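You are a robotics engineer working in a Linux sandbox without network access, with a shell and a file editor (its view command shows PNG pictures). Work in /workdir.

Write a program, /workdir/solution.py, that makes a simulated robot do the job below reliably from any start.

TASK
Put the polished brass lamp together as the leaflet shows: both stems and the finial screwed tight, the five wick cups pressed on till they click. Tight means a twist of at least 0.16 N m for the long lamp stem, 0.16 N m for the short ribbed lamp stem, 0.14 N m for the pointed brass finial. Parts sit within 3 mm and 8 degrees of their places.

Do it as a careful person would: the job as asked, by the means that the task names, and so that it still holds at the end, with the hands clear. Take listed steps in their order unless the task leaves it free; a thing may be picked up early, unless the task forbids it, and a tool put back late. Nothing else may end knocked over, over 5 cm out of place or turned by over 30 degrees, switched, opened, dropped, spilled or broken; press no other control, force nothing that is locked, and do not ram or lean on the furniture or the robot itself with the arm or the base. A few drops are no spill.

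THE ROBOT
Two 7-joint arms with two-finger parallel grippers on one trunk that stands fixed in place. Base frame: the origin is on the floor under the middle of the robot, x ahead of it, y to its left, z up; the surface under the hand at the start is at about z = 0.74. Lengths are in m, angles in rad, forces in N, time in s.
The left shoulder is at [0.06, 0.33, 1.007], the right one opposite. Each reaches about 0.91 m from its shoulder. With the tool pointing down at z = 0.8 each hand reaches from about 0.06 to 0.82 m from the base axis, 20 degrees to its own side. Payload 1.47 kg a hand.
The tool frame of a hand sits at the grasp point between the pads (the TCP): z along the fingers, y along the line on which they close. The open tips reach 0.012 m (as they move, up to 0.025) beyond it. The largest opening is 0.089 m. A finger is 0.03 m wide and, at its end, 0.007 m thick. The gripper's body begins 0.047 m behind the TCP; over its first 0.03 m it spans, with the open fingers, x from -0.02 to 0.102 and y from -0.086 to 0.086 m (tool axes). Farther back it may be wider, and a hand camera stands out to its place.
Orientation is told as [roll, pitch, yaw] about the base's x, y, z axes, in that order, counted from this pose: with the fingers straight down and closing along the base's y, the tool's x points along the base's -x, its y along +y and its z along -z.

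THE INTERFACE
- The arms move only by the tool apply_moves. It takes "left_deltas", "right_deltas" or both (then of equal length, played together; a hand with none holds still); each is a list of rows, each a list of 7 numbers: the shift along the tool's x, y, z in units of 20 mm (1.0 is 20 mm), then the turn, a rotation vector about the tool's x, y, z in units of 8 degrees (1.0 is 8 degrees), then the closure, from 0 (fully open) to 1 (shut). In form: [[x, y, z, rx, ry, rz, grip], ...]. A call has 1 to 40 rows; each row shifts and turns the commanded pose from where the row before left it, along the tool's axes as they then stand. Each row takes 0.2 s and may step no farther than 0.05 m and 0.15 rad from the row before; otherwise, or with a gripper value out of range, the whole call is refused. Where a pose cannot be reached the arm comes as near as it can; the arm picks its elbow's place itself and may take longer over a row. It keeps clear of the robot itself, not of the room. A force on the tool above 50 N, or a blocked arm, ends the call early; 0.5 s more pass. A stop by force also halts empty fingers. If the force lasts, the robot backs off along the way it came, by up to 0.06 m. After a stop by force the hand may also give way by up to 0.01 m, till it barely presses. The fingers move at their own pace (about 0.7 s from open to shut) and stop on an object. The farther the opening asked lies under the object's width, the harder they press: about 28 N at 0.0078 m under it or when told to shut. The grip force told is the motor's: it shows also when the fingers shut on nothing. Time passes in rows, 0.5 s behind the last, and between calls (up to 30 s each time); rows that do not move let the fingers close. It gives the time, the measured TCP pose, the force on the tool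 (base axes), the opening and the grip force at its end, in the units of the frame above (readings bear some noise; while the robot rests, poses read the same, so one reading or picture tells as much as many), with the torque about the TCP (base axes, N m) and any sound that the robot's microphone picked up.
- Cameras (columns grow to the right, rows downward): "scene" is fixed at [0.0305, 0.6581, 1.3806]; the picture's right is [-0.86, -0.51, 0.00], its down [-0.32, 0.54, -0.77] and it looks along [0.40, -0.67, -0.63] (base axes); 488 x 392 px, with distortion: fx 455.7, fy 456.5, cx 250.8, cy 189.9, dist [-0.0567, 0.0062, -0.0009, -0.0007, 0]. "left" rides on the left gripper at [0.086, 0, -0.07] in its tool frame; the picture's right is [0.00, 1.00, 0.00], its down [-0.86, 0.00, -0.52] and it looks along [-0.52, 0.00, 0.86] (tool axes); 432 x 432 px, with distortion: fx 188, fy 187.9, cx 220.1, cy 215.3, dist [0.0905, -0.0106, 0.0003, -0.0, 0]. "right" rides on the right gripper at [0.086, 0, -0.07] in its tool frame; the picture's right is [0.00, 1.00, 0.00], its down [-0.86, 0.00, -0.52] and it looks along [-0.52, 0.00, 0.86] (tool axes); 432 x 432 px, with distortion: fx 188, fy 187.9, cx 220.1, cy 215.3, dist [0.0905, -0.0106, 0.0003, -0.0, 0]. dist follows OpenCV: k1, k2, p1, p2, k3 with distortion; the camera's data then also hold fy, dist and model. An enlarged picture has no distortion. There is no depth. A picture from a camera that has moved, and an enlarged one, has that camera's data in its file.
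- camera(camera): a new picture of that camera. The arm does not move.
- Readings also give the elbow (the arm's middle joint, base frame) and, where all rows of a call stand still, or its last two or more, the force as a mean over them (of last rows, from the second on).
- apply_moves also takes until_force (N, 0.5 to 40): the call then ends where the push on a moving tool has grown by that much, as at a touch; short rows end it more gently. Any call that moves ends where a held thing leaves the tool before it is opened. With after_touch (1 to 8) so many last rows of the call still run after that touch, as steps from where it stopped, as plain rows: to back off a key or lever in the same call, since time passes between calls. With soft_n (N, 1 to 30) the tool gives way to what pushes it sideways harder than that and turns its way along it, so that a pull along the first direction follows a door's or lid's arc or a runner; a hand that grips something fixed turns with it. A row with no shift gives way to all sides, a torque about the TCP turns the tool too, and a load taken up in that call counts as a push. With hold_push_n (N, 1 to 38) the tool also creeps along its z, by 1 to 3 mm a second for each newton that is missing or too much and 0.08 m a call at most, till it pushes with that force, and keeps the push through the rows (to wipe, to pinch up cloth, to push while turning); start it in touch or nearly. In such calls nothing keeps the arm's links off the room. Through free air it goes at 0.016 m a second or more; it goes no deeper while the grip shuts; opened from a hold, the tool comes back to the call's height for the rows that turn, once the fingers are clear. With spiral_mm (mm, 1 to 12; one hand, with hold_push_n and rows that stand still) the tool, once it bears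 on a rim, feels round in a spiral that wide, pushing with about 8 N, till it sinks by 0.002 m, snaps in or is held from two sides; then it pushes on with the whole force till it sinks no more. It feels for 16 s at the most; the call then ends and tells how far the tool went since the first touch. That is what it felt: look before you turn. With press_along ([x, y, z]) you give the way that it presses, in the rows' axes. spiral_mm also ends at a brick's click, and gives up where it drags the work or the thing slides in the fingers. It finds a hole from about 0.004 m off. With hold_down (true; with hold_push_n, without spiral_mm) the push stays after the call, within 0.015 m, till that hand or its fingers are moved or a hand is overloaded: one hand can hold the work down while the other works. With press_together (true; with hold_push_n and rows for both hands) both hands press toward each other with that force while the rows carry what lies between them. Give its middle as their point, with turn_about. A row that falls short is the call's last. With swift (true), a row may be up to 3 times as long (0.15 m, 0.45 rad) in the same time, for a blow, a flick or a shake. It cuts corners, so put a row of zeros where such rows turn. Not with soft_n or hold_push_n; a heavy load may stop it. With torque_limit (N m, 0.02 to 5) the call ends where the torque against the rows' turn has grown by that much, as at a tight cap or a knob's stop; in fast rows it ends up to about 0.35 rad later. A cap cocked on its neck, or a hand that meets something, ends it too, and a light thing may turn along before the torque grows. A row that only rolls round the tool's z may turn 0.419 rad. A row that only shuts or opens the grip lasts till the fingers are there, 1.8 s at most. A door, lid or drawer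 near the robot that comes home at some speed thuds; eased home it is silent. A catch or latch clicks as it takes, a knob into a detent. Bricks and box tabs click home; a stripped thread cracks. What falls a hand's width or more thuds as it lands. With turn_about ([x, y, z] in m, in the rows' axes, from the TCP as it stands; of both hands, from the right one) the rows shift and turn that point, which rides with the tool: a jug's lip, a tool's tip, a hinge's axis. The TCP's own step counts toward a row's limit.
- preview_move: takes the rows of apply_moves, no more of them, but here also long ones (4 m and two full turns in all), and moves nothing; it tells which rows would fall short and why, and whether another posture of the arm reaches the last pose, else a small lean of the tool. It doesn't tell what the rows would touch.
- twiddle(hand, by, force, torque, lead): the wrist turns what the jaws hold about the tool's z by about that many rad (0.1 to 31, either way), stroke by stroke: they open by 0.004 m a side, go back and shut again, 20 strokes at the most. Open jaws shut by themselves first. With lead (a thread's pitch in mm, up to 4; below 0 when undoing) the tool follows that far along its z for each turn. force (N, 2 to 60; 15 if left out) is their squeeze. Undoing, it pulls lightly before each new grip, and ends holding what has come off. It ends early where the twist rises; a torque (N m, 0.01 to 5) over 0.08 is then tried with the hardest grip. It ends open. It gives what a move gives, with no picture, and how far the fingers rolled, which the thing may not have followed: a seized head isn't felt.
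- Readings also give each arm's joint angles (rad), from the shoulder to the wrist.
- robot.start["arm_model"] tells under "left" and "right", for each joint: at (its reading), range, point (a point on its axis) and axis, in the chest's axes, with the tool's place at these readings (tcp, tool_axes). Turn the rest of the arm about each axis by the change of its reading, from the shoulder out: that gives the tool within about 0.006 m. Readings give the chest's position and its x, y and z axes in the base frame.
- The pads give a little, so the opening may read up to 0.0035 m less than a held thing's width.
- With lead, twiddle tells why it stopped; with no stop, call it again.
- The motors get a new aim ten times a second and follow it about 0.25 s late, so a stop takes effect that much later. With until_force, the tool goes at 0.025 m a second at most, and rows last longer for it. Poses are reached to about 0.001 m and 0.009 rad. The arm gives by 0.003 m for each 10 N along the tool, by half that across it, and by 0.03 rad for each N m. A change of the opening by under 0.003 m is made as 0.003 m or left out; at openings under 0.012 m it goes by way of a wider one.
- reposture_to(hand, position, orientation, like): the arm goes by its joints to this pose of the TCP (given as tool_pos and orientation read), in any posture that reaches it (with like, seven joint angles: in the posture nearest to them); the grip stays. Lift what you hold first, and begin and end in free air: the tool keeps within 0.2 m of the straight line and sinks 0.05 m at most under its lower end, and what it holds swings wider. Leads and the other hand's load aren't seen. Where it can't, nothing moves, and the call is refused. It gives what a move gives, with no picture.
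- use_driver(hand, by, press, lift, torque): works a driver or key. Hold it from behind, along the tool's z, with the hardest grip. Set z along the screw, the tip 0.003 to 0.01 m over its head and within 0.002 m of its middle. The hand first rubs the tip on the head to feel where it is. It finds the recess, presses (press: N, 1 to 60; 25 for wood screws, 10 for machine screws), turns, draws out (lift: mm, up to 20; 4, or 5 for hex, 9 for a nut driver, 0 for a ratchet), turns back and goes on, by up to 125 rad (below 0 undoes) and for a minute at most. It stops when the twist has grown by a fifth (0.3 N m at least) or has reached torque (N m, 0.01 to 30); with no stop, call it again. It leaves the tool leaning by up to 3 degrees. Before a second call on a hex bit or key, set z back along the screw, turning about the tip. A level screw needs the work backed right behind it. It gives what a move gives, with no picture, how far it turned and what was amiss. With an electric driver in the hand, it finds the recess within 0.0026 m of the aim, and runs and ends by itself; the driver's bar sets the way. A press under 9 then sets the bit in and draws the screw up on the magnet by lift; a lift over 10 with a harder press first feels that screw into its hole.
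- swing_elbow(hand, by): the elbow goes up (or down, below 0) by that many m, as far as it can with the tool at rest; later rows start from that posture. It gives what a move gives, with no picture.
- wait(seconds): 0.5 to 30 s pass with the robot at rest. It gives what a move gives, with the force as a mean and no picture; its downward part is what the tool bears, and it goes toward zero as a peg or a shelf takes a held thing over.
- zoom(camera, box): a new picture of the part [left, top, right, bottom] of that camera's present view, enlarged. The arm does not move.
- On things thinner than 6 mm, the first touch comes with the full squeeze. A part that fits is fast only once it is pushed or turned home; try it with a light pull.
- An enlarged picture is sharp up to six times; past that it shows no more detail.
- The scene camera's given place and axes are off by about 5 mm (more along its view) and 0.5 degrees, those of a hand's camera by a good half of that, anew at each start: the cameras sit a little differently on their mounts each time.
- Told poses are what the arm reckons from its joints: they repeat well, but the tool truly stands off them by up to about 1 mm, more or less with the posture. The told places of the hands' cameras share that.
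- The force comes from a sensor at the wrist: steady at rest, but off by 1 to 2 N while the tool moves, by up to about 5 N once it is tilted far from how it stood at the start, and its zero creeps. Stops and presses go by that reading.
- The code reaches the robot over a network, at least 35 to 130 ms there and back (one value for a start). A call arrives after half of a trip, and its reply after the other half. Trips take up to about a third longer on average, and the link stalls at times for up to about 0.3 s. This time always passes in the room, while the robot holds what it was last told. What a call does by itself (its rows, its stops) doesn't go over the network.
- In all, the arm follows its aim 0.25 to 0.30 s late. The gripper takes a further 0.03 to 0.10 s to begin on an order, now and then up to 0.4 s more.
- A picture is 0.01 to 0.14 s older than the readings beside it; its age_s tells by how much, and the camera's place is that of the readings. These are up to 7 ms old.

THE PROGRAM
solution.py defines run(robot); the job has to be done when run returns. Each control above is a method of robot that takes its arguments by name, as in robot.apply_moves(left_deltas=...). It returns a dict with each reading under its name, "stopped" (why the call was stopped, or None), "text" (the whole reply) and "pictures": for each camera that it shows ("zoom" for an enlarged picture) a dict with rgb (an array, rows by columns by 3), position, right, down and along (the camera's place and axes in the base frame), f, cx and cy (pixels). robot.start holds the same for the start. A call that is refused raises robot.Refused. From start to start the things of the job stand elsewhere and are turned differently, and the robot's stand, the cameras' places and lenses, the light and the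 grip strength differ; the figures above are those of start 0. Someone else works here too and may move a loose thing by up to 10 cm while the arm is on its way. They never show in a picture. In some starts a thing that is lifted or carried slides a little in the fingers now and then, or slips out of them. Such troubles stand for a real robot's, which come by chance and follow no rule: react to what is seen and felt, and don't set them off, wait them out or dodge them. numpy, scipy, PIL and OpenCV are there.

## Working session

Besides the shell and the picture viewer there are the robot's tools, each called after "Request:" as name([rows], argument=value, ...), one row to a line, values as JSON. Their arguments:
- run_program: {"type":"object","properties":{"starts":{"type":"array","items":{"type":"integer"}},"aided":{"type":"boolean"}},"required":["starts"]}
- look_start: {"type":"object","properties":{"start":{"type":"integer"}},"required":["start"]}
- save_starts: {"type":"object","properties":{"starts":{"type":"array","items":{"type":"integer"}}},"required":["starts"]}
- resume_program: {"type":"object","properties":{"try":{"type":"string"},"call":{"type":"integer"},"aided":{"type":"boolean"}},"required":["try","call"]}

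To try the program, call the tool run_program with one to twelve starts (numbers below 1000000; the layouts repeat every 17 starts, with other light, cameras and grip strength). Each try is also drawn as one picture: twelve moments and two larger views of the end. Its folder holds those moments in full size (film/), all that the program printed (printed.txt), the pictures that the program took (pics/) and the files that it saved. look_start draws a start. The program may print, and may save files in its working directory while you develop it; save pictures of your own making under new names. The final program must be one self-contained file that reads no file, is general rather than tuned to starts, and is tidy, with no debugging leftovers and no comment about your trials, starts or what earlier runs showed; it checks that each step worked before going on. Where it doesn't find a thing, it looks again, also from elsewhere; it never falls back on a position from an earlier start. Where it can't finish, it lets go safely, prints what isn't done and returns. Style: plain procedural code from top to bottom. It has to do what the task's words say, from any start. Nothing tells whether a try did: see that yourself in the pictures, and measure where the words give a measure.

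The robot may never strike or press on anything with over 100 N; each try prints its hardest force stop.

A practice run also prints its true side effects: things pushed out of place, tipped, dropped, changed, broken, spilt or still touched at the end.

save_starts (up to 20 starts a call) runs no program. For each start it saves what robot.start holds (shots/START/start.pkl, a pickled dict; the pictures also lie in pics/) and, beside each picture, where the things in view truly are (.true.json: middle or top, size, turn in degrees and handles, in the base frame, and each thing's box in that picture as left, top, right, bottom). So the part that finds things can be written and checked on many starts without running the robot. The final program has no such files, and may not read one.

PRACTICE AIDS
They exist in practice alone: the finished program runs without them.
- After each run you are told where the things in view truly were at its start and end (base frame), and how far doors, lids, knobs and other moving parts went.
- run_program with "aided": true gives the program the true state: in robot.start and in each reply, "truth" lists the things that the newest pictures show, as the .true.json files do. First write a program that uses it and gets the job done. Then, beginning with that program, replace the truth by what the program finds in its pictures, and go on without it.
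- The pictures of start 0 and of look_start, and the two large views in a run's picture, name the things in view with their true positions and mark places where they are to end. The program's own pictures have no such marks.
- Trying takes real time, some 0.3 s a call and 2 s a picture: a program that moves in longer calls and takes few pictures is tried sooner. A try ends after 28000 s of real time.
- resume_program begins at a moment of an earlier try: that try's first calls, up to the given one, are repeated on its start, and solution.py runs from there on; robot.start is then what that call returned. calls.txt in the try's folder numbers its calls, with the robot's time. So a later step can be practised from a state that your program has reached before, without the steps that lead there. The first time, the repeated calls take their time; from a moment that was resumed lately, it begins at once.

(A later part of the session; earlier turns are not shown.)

```bash
cd /workdir/dev; ls -la s*.py final_v1.py ../solution.py; cmp final_v1.py ../solution.py && echo same; cat c27.py; echo ------; cat e5.py
```

```text
-rw-r--r-- 1 agent agent 95154 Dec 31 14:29 ../solution.py
-rw-r--r-- 1 agent agent 95154 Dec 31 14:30 final_v1.py
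-rw-r--r-- 1 agent agent  6567 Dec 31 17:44 s1_base.py
-rw-r--r-- 1 agent agent 11916 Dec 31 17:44 s2_see.py
-rw-r--r-- 1 agent agent 11915 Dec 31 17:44 s3_find.py
-rw-r--r-- 1 agent agent 17946 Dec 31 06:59 s4_move.py
-rw-r--r-- 1 agent agent  9688 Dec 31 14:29 s5_look.py
-rw-r--r-- 1 agent agent 19337 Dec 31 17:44 s6_work.py
-rw-r--r-- 1 agent agent 22345 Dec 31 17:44 s7_lamp.py
-rw-r--r-- 1 agent agent  1578 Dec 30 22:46 slide.py
same
from va import *
import pv
g=load(); st=g['state']
# the rim on logged views
data=pickle.load(open('/tmp/cups.pkl','rb')); out={}
for run,i,v,p,pose,tilt in data: v.pale=np.uint8(np.minimum(g['colours'](v.rgb)[2][...,1:].mean(2),255))
for s in (0,0.004,0.007,-0.006):
    e=np.array([g['rim_drop'](v,g['new_thing']('cup',p+[0,0,s],np.eye(3))) for run,i,v,p,pose,tilt in data])*1e3
    print(s,'zero',(e==0).mean(),np.percentile(e[e!=0],[0,2,10,50,90,98,100]),(e!=0).sum())
# the first survey and the searches of 127, from its pictures
restore(g,read('/workdir/runs/019_start110/snap_0971_search.gz'))
P=pv.pics('022_start127'); ns=list(P); pans=[]; k=0
while k+5<len(ns):
    if ns[k+5]-ns[k]==5 and np.allclose(pv.pic(P[ns[k]])['position'],pv.pic(P[ns[k+5]])['position'],atol=1e-3): pans.append(ns[k:k+6]); k+=6
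    else: k+=1
print([p[0] for p in pans]); pickle.dump(pans,open('/tmp/pans.pkl','wb'))
T=pv.times('022_start127'); Z=[c for c,v in T.items() if v[1]=='zoom']; print([(n,c) for n,c in zip(ns,Z) if n in [p[0] for p in pans]][14:24])
------
from ed import *
sub('s2_see.py','''    view.cue = ''','''    view.pale = np.uint8(np.minimum(soft[..., 1:].mean(2), 255))
    view.cue = ''')
sub('s6_work.py','''def look_at_load(hand):''','''def rim_drop(view, cup):
    """How far an upright cup has slid down, told by its rim, which shows even in front of other brass.

    The rim is paler than the outer wall on the camera's side, and than the inner wall on the far side.
    """
    drops = np.arange(-0.008, 0.012, 0.0005)
    middles = cup.p + (CUP_HEIGHT - drops)[:, None, None] * UP
    towards = np.arctan2(*(view.place - cup.p)[1::-1])
    contrasts = []
    for side, radii in ((0, (0.0172, 0.019)), (np.pi, (0.0174, 0.0156))):
        arc = np.array([heading(towards + side + angle) for angle in np.linspace(-0.8, 0.8, 25)])
        rim, wall = (sample(view.pale, project(view, middles + radius * arc)[0], 1, True) for radius in radii)
        contrasts.append(np.clip(np.log(rim / wall), -0.4, 0.4).mean(1))
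    score = np.min(contrasts, axis=0) + np.mean(contrasts, axis=0)
    drop = drops[score.argmax()]
    return drop if score.max() > 0.25 and abs(drop) > 0.0022 else 0.0


def look_at_load(hand):''')
sub('s6_work.py','''    spin = 0.05 if held''','''    if held.kind == "cup" and tilt_of(in_world(hand, held)) < 0.1:
        held = state.held[hand] = copy_of(held, p=held.p - rim_drop(view, in_world(hand, held)) * UP @ pose[1])
        note('rim drop', mm(held.p), err(in_world(hand, held)))
    spin = 0.05 if held''')
sub('s1_base.py','''PEG_OUTLINE =''','''CUP_HEIGHT = OUTLINES["cup"][-1][0] / 1000
PEG_OUTLINE =''')
sub('s7_lamp.py','''    over_rim = OUTLINES["cup"][-1][0] / 1000 - TOP_GRIP["cup"][0]
    rim = raised(pose_of(hand), over_rim)
    let_go(hand, over_rim + 0.008)
''','''    p, R = pose_of(hand)
    rim = np.append(p[:2], state.lamp.p[2] + SEATS["cup"] + 0.001 + CUP_HEIGHT + tip_reach(0.027)), R
    let_go(hand, rim[0][2] + 0.008 - p[2])
''')
sub('s7_lamp.py','seated[0][2] + 0.026','seated[0][2] + CUP_HEIGHT')
sub('s7_lamp.py','''def lower_onto(hand, seated):
    """Lowers the part over its stud or peg, feeling for the hole if it lands on the end. Tells whether it is down."""
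''','''def lower_onto(hand, seated, idle):
    """Lowers the part over its stud or peg. Tells whether it is down.

    If it lands on the end, it is first given a push; if that does not help, the hand feels round for the hole.
    """
''')
sub('s7_lamp.py','''    if enough < height_over(hand, seated) < stud + 0.005 and not clicked():
        pause(hand, 2, hold''','''    if enough < height_over(hand, seated) < stud + 0.005 and not clicked():
        bear(hand, idle, 9, height_over(hand, seated) + 0.004, clicked)
        note('pushed', mm(height_over(hand, seated)), mm(pose_of(hand)[0] - seated[0])[:2], force_on(hand) - idle)
    if enough < height_over(hand, seated) < stud + 0.005 and not clicked():
        pause(hand, 2, hold''')
sub('s7_lamp.py','done = lower_onto(hand, seated)','done = lower_onto(hand, seated, idle)')
sub('s3_find.py','''# A part that rolls off the near edge of the table is caught by the robot's base and sinks into the gap between them.
GAP_WIDTH, GAP_DEPTH = 0.03, 0.012
''','''# A part that rolls off the near edge of the table ends on the robot's base, or sinks into the gap before it.
GAP_DEPTH = 0.012
''')
sub('s3_find.py','''    region = state.table | np.roll(state.table, -int(GAP_WIDTH / MAP_CELL), axis=0)
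''','''    table_and_base = np.maximum.accumulate(state.table[::-1])[::-1]
    region = table_and_base if state.surveyed else state.table
''')
```

```bash
cd /workdir/dev; wc -l s[1-7]_*.py final_v1.py; cat mock.py
```

```text
   189 s1_base.py
   222 s2_see.py
   220 s3_find.py
   402 s4_move.py
   195 s5_look.py
   375 s6_work.py
   497 s7_lamp.py
  2049 final_v1.py
  4149 total
"""Runs the planner on a kinematic stand-in for the robot, from a snapshot."""
import sys,time,gzip,pickle,glob
import numpy as np
from replay import restore
FILES=['s1_base.py','s2_see.py','s3_find.py','s4_move.py','s5_look.py','s6_work.py','s7_lamp.py']
np.set_printoptions(precision=2,suppress=True,linewidth=200)
def load():
    g={'note':lambda *a:None,'mm':lambda a:0,'err':lambda t:'','snap':lambda t:0}
    for f in FILES: exec(compile(open('/workdir/dev/'+f).read(),f,'exec'),g)
    return g
def read(path):
    return pickle.load((gzip.open if path.endswith('gz') else open)(path,'rb'))
class Mock:
    class Refused(Exception): pass
    def __init__(s,g,log):
        s.g=g; s.st=g['state']; s.log=log; s.width=0.03; s.t=0
        s.q={h:np.array(s.st.reading[h+'_joint angles']) for h in g['HANDS']}
        s.cmd={h:g['posture'](h,s.q[h])[:2] for h in g['HANDS']}; s.w={h:s.st.reading[h+'_grip_width'] for h in g['HANDS']}
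        s.st.reading.update(s.reply())
    def short(s,m):
        if s.t>getattr(s,'ts',-99)+60: s.log(m); s.ts=s.t
    def reply(s,stopped=None):
        r={'stopped':stopped,'text':'','clock':s.t}
        for h in s.q:
            p,R=s.g['posture'](h,s.q[h])[:2]; M=R@s.g['FINGERS_DOWN'].T
            r[h+'_tool_pos']=p; r[h+'_orientation']=[np.arctan2(M[2,1],M[2,2]),-np.arcsin(M[2,0]),np.arctan2(M[1,0],M[0,0])]
            r[h+'_joint angles']=s.q[h]; r[h+'_grip_width']=s.w[h]; r[h+'_wrist_force']=[0,0,0]; r[h+'_ft_torque']=[0,0,0]
        return r
    def apply_moves(s,**k):
        g=s.g
        for h in s.q:
            for row in k.get(h+'_deltas',[]):
                p,R=s.cmd[h]; row=np.array(row); s.t+=0.2
                assert np.linalg.norm(row[:3])*0.02<=0.0501 and np.linalg.norm(row[3:6])*np.radians(8)<=(0.15 if abs(row[[3,4]]).max()>1e-9 else 0.419),row
                for f in (0.5,1):
                    pose=(p+R@row[:3]*0.02*f,R@g['rot'](row[3:6]*np.radians(8)*f))
                    q=s.q[h]
                    for _ in range(8):
                        P,Q,pts,ax=g['posture'](h,q); e=np.concatenate([pose[0]-P,g['rotvec'](pose[1]@Q.T)])
                        if np.linalg.norm(e)<1e-5: break
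                        J=np.vstack([np.cross(ax,P-pts).T,ax.T]); q=q+J.T@np.linalg.solve(J@J.T+1e-6*np.eye(6),e)
                    lim=s.st.arms[h].range
                    if np.linalg.norm(e)>1e-3 or (q<lim[:,0]).any() or (q>lim[:,1]).any(): s.short(f'!SHORT {h} {q}')
                    s.q[h]=q
                s.cmd[h]=pose; s.w[h]=s.width if row[6]>0.99 else 0.089*(1-row[6])
        s.t+=0.7
        return s.reply()
    def preview_move(s,**k): return {}
    def reposture_to(s,hand,position,orientation,like):
        g=s.g; q=np.array(like,float); pose=(np.array(position),g['rot']([0,0,orientation[2]])@g['FINGERS_DOWN'])
        for _ in range(30):
            P,Q,pts,ax=g['posture'](hand,q); e=np.concatenate([pose[0]-P,g['rotvec'](pose[1]@Q.T)])
            J=np.vstack([np.cross(ax,P-pts).T,ax.T]); q=q+0.5*np.linalg.pinv(J)@e
        s.q[hand]=q; s.cmd[hand]=pose; s.t+=3; s.log('~'+hand[0]+(str(q) if abs(q-like).max()>0.3 else ''))
        return s.reply()
def setup(path,log=print):
    g=load(); restore(g,read(path)); st=g['state']; st.robot=m=Mock(g,log)
    st.loose=[t for t in st.loose]
    g['look_closely']=lambda hand,thing:thing
    g['look_at_load']=lambda hand,*a:st.held[hand]
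    g['close_up']=lambda *a:None; g['locate_lamp']=lambda *a,**k:True; g['search']=lambda *a:None; g['inspect']=lambda:None; g['relocate_lamp']=lambda h:True
    pick=g['pick']
    def pick2(hand,thing,grasp):
        m.width=grasp.width
        log('%s%s:%s%s'%(hand[0],'',thing.kind,'' if grasp.slant==0 else '(t%.1f s%.2f f%d d%.0f r%.1f%s)'%(g['tilt_of'](thing),grasp.slant,grasp.flip,grasp.depth*1e3,grasp.pose[1][2,1],' END'*grasp.endwise+' STUD'*(grasp.height>0.08))))
        return pick(hand,thing,grasp)
    g['pick']=pick2
    sd=g['set_down']
    def sd2(*a,**k):
        r=sd(*a,**k); t=st.loose[-1]; t.p=t.p+[0,0,r*(st.floor[g['to_cells'](g['middle_of'](t))]-g['corners_of'](t)[:,2].min())]; log('>%s%s'%(t.p[:2],'' if t.level else 'LYING') if r else '>FAIL'); return r
    g['set_down']=sd2
    def lower(hand,seated):
        g['glide'](hand,g['raised'](seated,0.0)); return True
    g['lower_onto']=lower; g['press_on']=lambda *a:True; g['absence']=lambda *a:0; st.sounds=''; st.surveyed=True
    def screw(hand,seated):
        g['roll'](hand,g['winding_of'](hand)+1.0,0.41); return True
    g['screw_in']=screw
    g['print']=lambda *a:log('!'+' '.join(map(str,a[1:])))
    pers=g['persist']; g['persist']=lambda action,attempts=3:pers(action,attempts)
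    return g
def job(path):
    out=[]; g=setup(path,out.append); t=time.process_time()
    try:
        g['assemble']()
    except g['Stuck'] as e: out.append('!STUCK '+str(e))
    except Exception:
        import traceback; out.append(traceback.format_exc())
    return '%s cpu %.0f robot %.0f: '%(path.split('/')[-2],time.process_time()-t,g['state'].robot.t)+' '.join(out)[:1500]
if __name__=='__main__':
    from multiprocessing import Pool
    with Pool(2) as p:
        for r in p.imap(job,sys.argv[1:]): print(r,flush=True)
```

```bash
cd /workdir/dev; cat s7_lamp.py
```

```text
# ---------------------------------------------------------------- putting parts on the lamp

STEPS = ["dish", "bead", "long", "ring", "bead", "short", "cup", "cup", "cup", "cup", "cup", "bowl", "finial"]
# The height of the highest seat of each kind above the base of the foot.
SEATS = {"dish": 0.046, "bead": 0.18, "long": 0.086, "ring": 0.156, "short": 0.2, "cup": 0.172, "bowl": 0.244,
         "finial": 0.266}
SCREWED = ("long", "short", "finial")
PITCH = 0.0015
THREAD_LENGTH = 0.006
# The angle through which a part is sure to run freely on its thread.
FREE_RUN = 3.1 * 2 * np.pi
# The twists aimed at, half as much again as asked. The finial's is the least, so that the stem under it stays put.
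TWISTS = {"long": 0.245, "short": 0.245, "finial": 0.22}


def open_seats(kind):
    """Where a part of this kind goes next, in the lamp's axes, and how far the stud or peg stands above that."""
    if kind == "cup":
        pegs = [PEG_RADIUS * heading(k * FIFTH) + SEATS["cup"] * UP for k in range(5)]
        return [peg for peg in pegs if all(norm(peg - part.p) > 0.01 for part in state.mounted)], 0.008
    seat = SEATS[kind] if kind != "bead" or any(part.kind == "ring" for part in state.mounted) else 0.066
    return [seat * UP], max(corners_of(part)[:, 2].max() for part in state.mounted) - seat


def mounting_poses(held, near_yaw):
    """Pairs of a seat and the tool pose that holds the part just above its stud or peg, the handiest first."""
    seats, stud = open_seats(held.kind)
    frames = [resting_frame(held, yaw) for yaw in near_yaw + np.arange(24) * np.pi / 12]
    if held.kind == "bowl":
        frames = [state.lamp.R @ rot(UP * (k + 0.5) * FIFTH) for k in range(5)]
    options = []
    for seat in seats:
        for R in frames:
            pose = pose_for(held, state.lamp.p + state.lamp.R @ seat + stud * UP, R)
            cost = 0.2 * abs(wrap(split_frame(pose[1])[0] - near_yaw))
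            if held.kind == "cup":
                cost += 3 * (1 - pose[1][:, 0] @ state.lamp.R @ seat / PEG_RADIUS)
            if held.kind == "ring":
                cost += 2 * abs(wrap(np.arctan2(R[1, 0], R[0, 0]) - np.pi, FIFTH))
            options.append((cost, seat, pose))
    return [option[1:] for option in sorted(options, key=lambda option: option[0])]


def plan_mount(hand, joints, start, held, tree):
    """Ways to carry the part to a seat on the lamp."""
    loaded, opened = gripper_skin(held.width, held), gripper_skin(held.width + 0.012)
    stud, tries = open_seats(held.kind)[1], 0
    for seat, pose in mounting_poses(held, split_frame(start[1])[0]):
        seated = raised(pose, -stud)
        if held.kind == "cup" and min(room_at(at, opened, tree) for at in (seated, raised(pose, 0.02))) < 0.008:
            continue
        for hover in (0.04, 0.015):
            if not within_reach(hand, raised(pose, hover)):
                continue
            tries += 1
            if tries > 30:
                return
            found = route(hand, joints, start, raised(pose, hover), loaded, tree, low=True)
            if found and follows(hand, found[1], line(raised(pose, hover), seated)[1:], tree) is not None:
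                yield Record(seat=seat, legs=found[0], seated=seated)
                break


def fetch(kind):
    """Takes a part of this kind from above with a hand that can bring it to the lamp; tells which hand."""
    for _ in range(4):
        freshen()
        things = [thing for thing in state.loose if thing.kind == kind]
        if not things:
            raise Retry(f"the {kind} is missing")
        things.sort(key=lambda thing: norm(thing.p - state.lamp.p))
        tree, unable = obstacles(), set()
        for thing in [thing for thing in things if is_upright(thing)]:
            grasps, others = clear_grasps(thing, top_grasps(thing)), obstacles(thing)
            for hand in hands_for(thing):
                yaw = split_frame(pose_of(hand)[1])[0]
                grasps.sort(key=lambda grasp: grasp.cost + 0.2 * abs(wrap(split_frame(grasp.pose[1])[0] - yaw)))
                for grasp in grasps[:8] if hand not in unable else []:
                    joints = plan_pick(hand, grasp, tree)
                    if joints is None or abs(joints[6]) > TURNING_LIMIT:
                        continue
                    held = copy_of(in_tool(grasp.pose, thing), width=grasp.width)
                    if not next(plan_mount(hand, joints, backed_off(grasp.pose, BACK_OFF), held, others), None):
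                        unable.add(hand)
                        break
                    if pick(hand, thing, grasp):
                        return hand
        if not any(shift(thing, [hand for hand in HANDS if hand not in unable]) for thing in things):
            raise Retry(f"no grip on the {kind} was found", things[0].p)
    raise Retry(f"the {kind} could not be brought within reach")


def roll(hand, angle, step, lead=0.0, **options):
    """Turns the tool about its own z, following a thread of this lead. Tells whether it stopped, and the angle made."""
    count = int(abs(angle) / step) + 1
    row = [0, 0, lead * angle / (2 * np.pi) / count / 0.02, 0, 0, angle / count / np.radians(8), state.closure[hand]]
    winding, yaw = winding_of(hand), split_frame(pose_of(hand)[1])[0]
    stopped = drive(hand, [[float(value) for value in row]] * count, **options)
    made = winding - winding_of(hand)
    return stopped, made + wrap(yaw - split_frame(pose_of(hand)[1])[0] - made)


def room_to_turn(hand):
    return 0.92 * (winding_of(hand) + TURNING_LIMIT)


def wind_back(hand):
    roll(hand, min(0.92 * (winding_of(hand) - TURNING_LIMIT), 0), 0.41)


def refit_lamp(hand):
    """The lamp slides and turns a little on the felt while parts are put on."""
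    pause(hand, 1)
    locate_lamp([close_up(hand, state.lamp, 0.03)], 0.04)


def relocate_lamp(hand):
    """Looks for the lamp in a wide view past the part in the hand."""
    view = panorama(hand)
    hide(view, in_world(hand, state.held[hand]))
    return locate_lamp([view], 0.13)


def aim_at_seat(hand, seat):
    """Looks at the part and the lamp; tells the tool pose in which the part sits on the seat."""
    pause(hand, 1)
    held = look_at_load(hand)
    if not locate_lamp([close_up(hand, state.lamp, 0.012)]):
        if not relocate_lamp(hand):
            raise Retry("the lamp is not where it was", state.lamp.p)
        return None
    R = resting_frame(held, split_frame(pose_of(hand)[1])[0])
    if held.kind == "bowl":
        R = rot(UP * wrap(yaw_of(state.lamp) + FIFTH / 2 - np.arctan2(R[1, 0], R[0, 0]), FIFTH)) @ R
    if norm(held.R[:, 2] + UP) < 0.025:
        R = tool_frame(split_frame(R @ held.R.T)[0]) @ held.R
    return pose_for(held, state.lamp.p + state.lamp.R @ seat, R)


def height_over(hand, seated):
    return pose_of(hand)[0][2] - seated[0][2]


def lower_onto(hand, seated, idle):
    """Lowers the part over its stud or peg. Tells whether it is down.

    If it lands on the end, it is first given a push; if that does not help, the hand feels round for the hole.
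    """
    kind = state.held[hand].kind
    stud = open_seats(kind)[1]
    enough = stud + 0.008 if kind in SCREWED else 0.0035 if kind == "cup" else 0.009
    above = raised(seated, stud + 0.005)
    if not glide(hand, above, until_force=5):
        settle(hand, above)
        glide(hand, raised(seated, -0.007), step=0.003, until_force=5)
    note('lowered', mm(height_over(hand, seated)), 'of', stud * 1e3, mm(pose_of(hand)[0] - seated[0])[:2], reading(hand, 'wrist_force'))
    if enough < height_over(hand, seated) < stud + 0.005 and not clicked():
        bear(hand, idle, 9, height_over(hand, seated) + 0.004, clicked)
        note('pushed', mm(height_over(hand, seated)), mm(pose_of(hand)[0] - seated[0])[:2], force_on(hand) - idle)
    if enough < height_over(hand, seated) < stud + 0.005 and not clicked():
        pause(hand, 2, hold_push_n=9, spiral_mm=5)
        note('spiral', mm(height_over(hand, seated)), mm(pose_of(hand)[0] - seated[0])[:2], state.reading['stopped'], [k for k in state.reading['text'].split('\n') if 'spiral' in k or 'touch' in k])
        glide(hand, (np.append(pose_of(hand)[0][:2], seated[0][2] - 0.007), seated[1]), step=0.003, until_force=5)
        note('lowered again', mm(height_over(hand, seated)), reading(hand, 'wrist_force'))
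    beside_peg = kind == "cup" and height_over(hand, seated) < -0.005
    return clicked() or (height_over(hand, seated) <= enough + 0.0015 and not beside_peg)


def lift_off(hand, height):
    """Raises a part that did not go on; a screwed one is also turned back."""
    kind = state.held[hand].kind
    for _ in range(4):
        p, R = pose_of(hand)
        blocked = glide(hand, (np.append(p[:2], height), R), step=0.003, until_force=8)
        if kind in SCREWED:
            wind_back(hand)
        if not blocked:
            return
    raise Stuck(f"the {kind} sticks on the lamp")


def twist_on(hand):
    pause(hand, 2)
    return float(reading(hand, "ft_torque")[2])


def holds_fast(hand, idle):
    """Tries the part in the fingers with a light pull."""
    return bear(hand, idle, -3.0, 0.0028)


def start_thread(hand, idle):
    """Gives a part that sits on its stud a first turn. Tells the angle made, or None if the thread did not catch."""
    p, R = pose_of(hand)
    angle = room_to_turn(hand)
    pivot = in_world(hand, state.held[hand]).p * [1, 1, 0]
    poses = []
    for part in np.linspace(0, angle, int(angle / 0.145) + 2):
        turn, sink = rot(-UP * part), PITCH * part / (2 * np.pi) + min(part, 0.5) * 0.002
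        poses.append((pivot + turn @ (p - pivot) - sink * UP, turn @ R))
    drive(hand, rows_along(hand, poses), torque_limit=0.15)
    note('first stroke', angle, state.reading['stopped'], reading(hand, 'wrist_force'), reading(hand, 'ft_torque'), 'idle', idle)
    return angle if holds_fast(hand, idle) else None


def grip_anew(hand, kind, axis, turned):
    """Lets go of a screwed part, turns back and grips it again. Tells the force and the twist read without touch."""
    set_opening(hand, TOP_GRIP[kind][1] + 0.011)
    wind_back(hand)
    thread = max(THREAD_LENGTH - PITCH * turned / (2 * np.pi), 0)
    height = state.lamp.p[2] + SEATS[kind] + thread + TOP_GRIP[kind][0] + tip_reach(TOP_GRIP[kind][1])
    settle(hand, (np.append(axis, height), tool_frame(split_frame(pose_of(hand)[1])[0])), 0.0007)
    zero, idle = twist_on(hand), force_on(hand)
    set_opening(hand, 0)
    if abs(opening_of(hand) + 0.001 - TOP_GRIP[kind][1]) > 0.004:
        let_go(hand, 0.1, TOP_GRIP[kind][1])
        raise Retry(f"the {kind} is not on its stud", state.lamp.p)
    return idle, zero


def screw_in(hand, idle):
    """Screws a part on till it is tight; tells whether the thread caught.

    For the last turn the hand presses down, so that the foot doesn't turn along on the felt.
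    """
    kind = state.held[hand].kind
    aim, turned = TWISTS[kind], start_thread(hand, idle)
    if turned is None:
        return False
    state.held[hand], stopped, twists = None, False, []
    while turned < 2 * np.pi * THREAD_LENGTH / PITCH + 12:
        idle, zero = grip_anew(hand, kind, pose_of(hand)[0][:2], turned)
        if not stopped and turned < FREE_RUN - 1:
            stopped, made = roll(hand, min(room_to_turn(hand), FREE_RUN - turned), 0.41, PITCH, torque_limit=0.15)
            turned += made
            note('stroke', stopped, turned / 2 / np.pi, reading(hand, 'wrist_force'), reading(hand, 'ft_torque'), 'zero', zero, opening_of(hand), winding_of(hand))
            continue
        twist = 0.0
        for _ in range(12):
            bear(hand, idle, 11, 0.003)
            if abs(twist) < 0.06:
                turned += roll(hand, room_to_turn(hand), 0.1, PITCH, torque_limit=0.11)[1]
            else:
                turned += roll(hand, np.clip((aim + 0.03 - twist) / 1.6, 0.05, 0.16), 0.05)[1]
            twist = twist_on(hand) - zero
            note('twist', twist, turned / 2 / np.pi, reading(hand, 'wrist_force') - idle, winding_of(hand))
            twists.append(twist)
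            if twist > aim or sum(other > 0.82 * aim for other in twists) > 4:
                state.lamp.p[:2] = pose_of(hand)[0][:2]
                if turned < 0.6 * FREE_RUN:
                    raise Stuck(f"the {kind} jams on its thread")
                return True
            if room_to_turn(hand) < 0.4:
                break
    raise Stuck(f"the {kind} does not get tight")


def clicked():
    return "snap" in state.sounds or "click" in state.sounds


def press_on(hand):
    """Lets go of a cup on its peg and presses on its rim till it clicks."""
    p, R = pose_of(hand)
    rim = np.append(p[:2], state.lamp.p[2] + SEATS["cup"] + 0.001 + CUP_HEIGHT + tip_reach(0.027)), R
    let_go(hand, rim[0][2] + 0.008 - p[2])
    if not clicked():
        set_opening(hand, 0.027)
        settle(hand, raised(rim, 0.008), 0.001)
        idle = force_on(hand)
        if glide(hand, raised(rim, -0.009), step=0.002, until_force=4):
            note('rim', mm(pose_of(hand)[0] - rim[0]), clicked())
            bear(hand, idle, 43, 0.012, clicked)
            note('press', mm(pose_of(hand)[0] - rim[0]), force_on(hand) - idle, state.sounds, opening_of(hand))
        # The first way up is partly spent on the give of the arm.
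        for _ in range(2):
            glide(hand, raised(rim, 0.012), step=0.01)
    if not clicked():
        raise Retry("the cup did not click", rim[0])


def grip_on_seat(hand, held, seat, height):
    """Feels for a part that has left the fingers. Tells whether it is on its seat; it is then held there."""
    frame = tool_frame(split_frame(pose_of(hand)[1])[0])
    state.held[hand] = None
    set_opening(hand, held.width + 0.016)
    glide(hand, (np.append(pose_of(hand)[0][:2], height), frame), step=0.01)
    refit_lamp(hand)
    seated = pose_for(held, state.lamp.p + state.lamp.R @ seat, frame @ held.R)
    above = raised(seated, height - seated[0][2])
    if not glide(hand, above, until_force=4):
        settle(hand, above, 0.001)
        glide(hand, raised(seated, 0.002), until_force=4)
    set_opening(hand, 0)
    note('on seat', held.kind, mm(height_over(hand, seated)), opening_of(hand), held.width)
    if abs(opening_of(hand) - held.width) < 0.004 and height_over(hand, seated) < 0.009:
        state.held[hand] = held
        return True
    let_go(hand, height - pose_of(hand)[0][2], held.width)
    return False


def fasten(hand, seat, seated):
    """Lowers the part onto its seat and makes it fast there, or else lifts it off again. Tells whether it is on."""
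    held, height, idle = state.held[hand], pose_of(hand)[0][2], force_on(hand)
    state.sounds = ""
    try:
        done = lower_onto(hand, seated, idle)
        if done and held.kind in SCREWED:
            done = screw_in(hand, idle)
        elif done and held.kind == "cup":
            press_on(hand)
    except Retry:
        note('MISHAP', __import__('sys').exc_info()[1])
        if not grip_on_seat(hand, held, seat, height):
            raise
        done = screw_in(hand, idle) if held.kind in SCREWED else held.kind != "cup" or holds_fast(hand, idle)
    if not done:
        lift_off(hand, height)
    return done


def hover(hand, plan):
    """Carries the part over its seat and aims. One that slips there and drops onto the seat is taken off again."""
    held = state.held[hand]
    try:
        go(hand, plan.legs)
        if held.kind in SCREWED:
            wind_back(hand)
        return aim_at_seat(hand, plan.seat)
    except Retry:
        p = pose_of(hand)[0]
        if state.held[hand] or norm((p - plan.seated[0])[:2]) > 0.02 or not grip_on_seat(hand, held, plan.seat, p[2]):
            raise
        lift_off(hand, p[2])
        return None


def put_on(hand):
    """Carries the part in the hand to its seat and fixes it there."""
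    kind, width = state.held[hand].kind, state.held[hand].width
    # After a miss, the aim is moved to either side along the way in which the fingers don't centre the part.
    asides = [0.0, 0.0, 0.0016, -0.0016]
    for _ in range(7):
        plans = plan_mount(hand, reading(hand, "joint angles"), pose_of(hand), state.held[hand], obstacles())
        plan = next((plan for plan in plans if previewed(hand, preview_poses(hand, plan.legs, [plan.seated]))), None)
        if plan is None:
            raise Retry(f"no way to the lamp was found for the {kind}")
        seated = hover(hand, plan)
        if seated is None or norm((seated[0] - pose_of(hand)[0])[:2]) > 0.012:
            continue
        seated = seated[0] + asides.pop(0) * seated[1][:, 0], seated[1]
        part = in_tool((state.lamp.p, state.lamp.R), copy_of(state.held[hand], R=seated[1] @ state.held[hand].R))
        done = fasten(hand, plan.seat, seated)
        note('PUT', kind, done)
        if done:
            add_to_lamp(kind, plan.seat, yaw_of(part))
            top = corners_of(state.lamp)[:, 2].max() if kind != "cup" else seated[0][2] + CUP_HEIGHT
            let_go(hand, top + 0.042 - pose_of(hand)[0][2], width)
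            refit_lamp(hand)
            return
        if not asides:
            break
    raise Retry(f"the {kind} did not go on")


def add_to_lamp(kind, seat, yaw):
    if kind == "ring":
        state.lamp.R = rot(UP * yaw) @ state.lamp.R
    state.mounted.append(new_thing(kind, seat, rot(UP * yaw * (kind == "bowl"))))
    shape = make_shape([piece @ part.R.T + part.p for part in state.mounted for piece in part.shape.pieces],
                       np.vstack([part.shape.skin @ part.R.T + part.p for part in state.mounted]))
    state.lamp = copy_of(state.lamp, shape=shape)


# ---------------------------------------------------------------- the job

def persist(action, attempts=8):
    """Carries out an action; after a mishap, frees the hands, looks again and tries anew."""
    trouble = None
    for _ in range(attempts):
        try:
            if trouble:
                free_hands()
                search(trouble.place)
            return action()
        except Retry as error:
            print("Trying again:", error)
            note('RETRY', str(error))
            trouble = error
    raise Stuck(str(trouble))


def free_hands():
    for hand in HANDS:
        held = state.held[hand]
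        if held:
            if norm((pose_of(hand)[0] - state.lamp.p)[:2]) < LAMP_ZONE:
                glide(hand, raised(pose_of(hand), 0.03), until_force=8)
                relocate_lamp(hand)
            tilts = (0.0, LYING_TILT.get(held.kind, 0.0))[bool(norm(held.R[:, 2] + UP) > 1.25):]
            for sidesteps in (2, 1, 0):
                if any(set_down(hand, tilt, free_spots(in_world(hand, held), not tilt)) for tilt in tilts):
                    break
                if not sidesteps or not sidestep(hand):
                    raise Stuck(f"no place was found to set the {held.kind} down")


def give_up(hand):
    """Lowers what is still in the hand until it rests on something, and lets go of it."""
    p, R = pose_of(hand)
    try:
        if state.held[hand]:
            glide(hand, (np.append(p[:2], state.table_height), R), step=0.004, until_force=3)
        if state.closure[hand] == 1:
            let_go(hand, 0.1)
        park(hand)
    except Retry as error:
        print(f"The {hand} hand is not parked:", error)


def needs_shifting(thing):
    if not is_upright(thing):
        return True
    if thing.kind in ("cup", "bowl", "finial", "short") and norm((thing.p - state.lamp.p)[:2]) < LAMP_ZONE:
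        return True
    return not any(within_reach(hand, grasp.pose) and within_reach(hand, backed_off(grasp.pose, BACK_OFF))
                   for grasp in clear_grasps(thing, top_grasps(thing)) for hand in HANDS)


def lay_out():
    """Stands up a part that lies, or clears one out of the lamp's way while that is still low. Tells whether it did."""
    freshen()
    things = sorted(filter(needs_shifting, state.loose), key=lambda thing: norm(middle_of(thing) - state.lamp.p))
    return any(shift(thing) for thing in things)


def find_all():
    if missing():
        raise Retry("not all parts were found: " + ", ".join(missing()))


def mount(kind):
    put_on(fetch(kind))


def inspect():
    """Looks the finished lamp over from three sides."""
    views = views_around(HANDS[state.parked["left"]], state.lamp.p, 0.3, 3)
    if not views or not locate_lamp(views, 0.13):
        raise Stuck("the finished lamp could not be seen")
    parts = [copy_of(part, p=state.lamp.p + state.lamp.R @ part.p, R=state.lamp.R @ part.R) for part in state.mounted]
    note('inspect', len(views), [(part.kind, absence(part, views)) for part in parts])
    lacking = [part.kind for part in parts if absence(part, views) > 0.2]
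    if lacking:
        raise Stuck("not in its place: " + ", ".join(lacking))


def assemble():
    for _ in range(16):
        if not persist(lay_out):
            break
    for kind in STEPS:
        persist(lambda: mount(kind))
    persist(inspect)


def set_up(robot):
    state.robot, state.reading = robot, dict(robot.start)
    state.arms = {hand: read_arm(hand) for hand in HANDS}
    for hand in HANDS:
        state.arms[hand].parked = parked_links(hand)
    state.mount, state.casts = {hand: np.zeros(6) for hand in HANDS}, {hand: [] for hand in HANDS}
    state.closure, state.held = {hand: 0.0 for hand in HANDS}, {hand: None for hand in HANDS}
    state.parked = {hand: False for hand in HANDS}
    state.shapes, state.loose, state.mounted, state.puzzles, state.lamp = SHAPES, [], [], [], None
    state.surveyed, state.warned, state.sounds, state.table_height = False, False, "", TABLE_HEIGHT
    set_ground(np.full(MAP_SIZE, TABLE_HEIGHT), np.zeros(MAP_SIZE))


def run(robot):
    set_up(robot)
    try:
        for hand in HANDS:
            p, R = pose_of(hand)
            glide(hand, (np.append(p[:2], max(p[2], 1.06)), R))
        persist(first_survey)
        persist(find_all, 3)
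        assemble()
        print("The lamp is put together.")
    except (Stuck, robot.Refused) as error:
        undone = STEPS[max(len(state.mounted) - 1, 0):]
        print(f"Not finished: {error}. Still to be put on:", ", ".join(undone) or "nothing")
        with suppress(Retry, Stuck):
            free_hands()
    for hand in sorted(HANDS, key=lambda hand: state.parked[hand]):
        give_up(hand)
```

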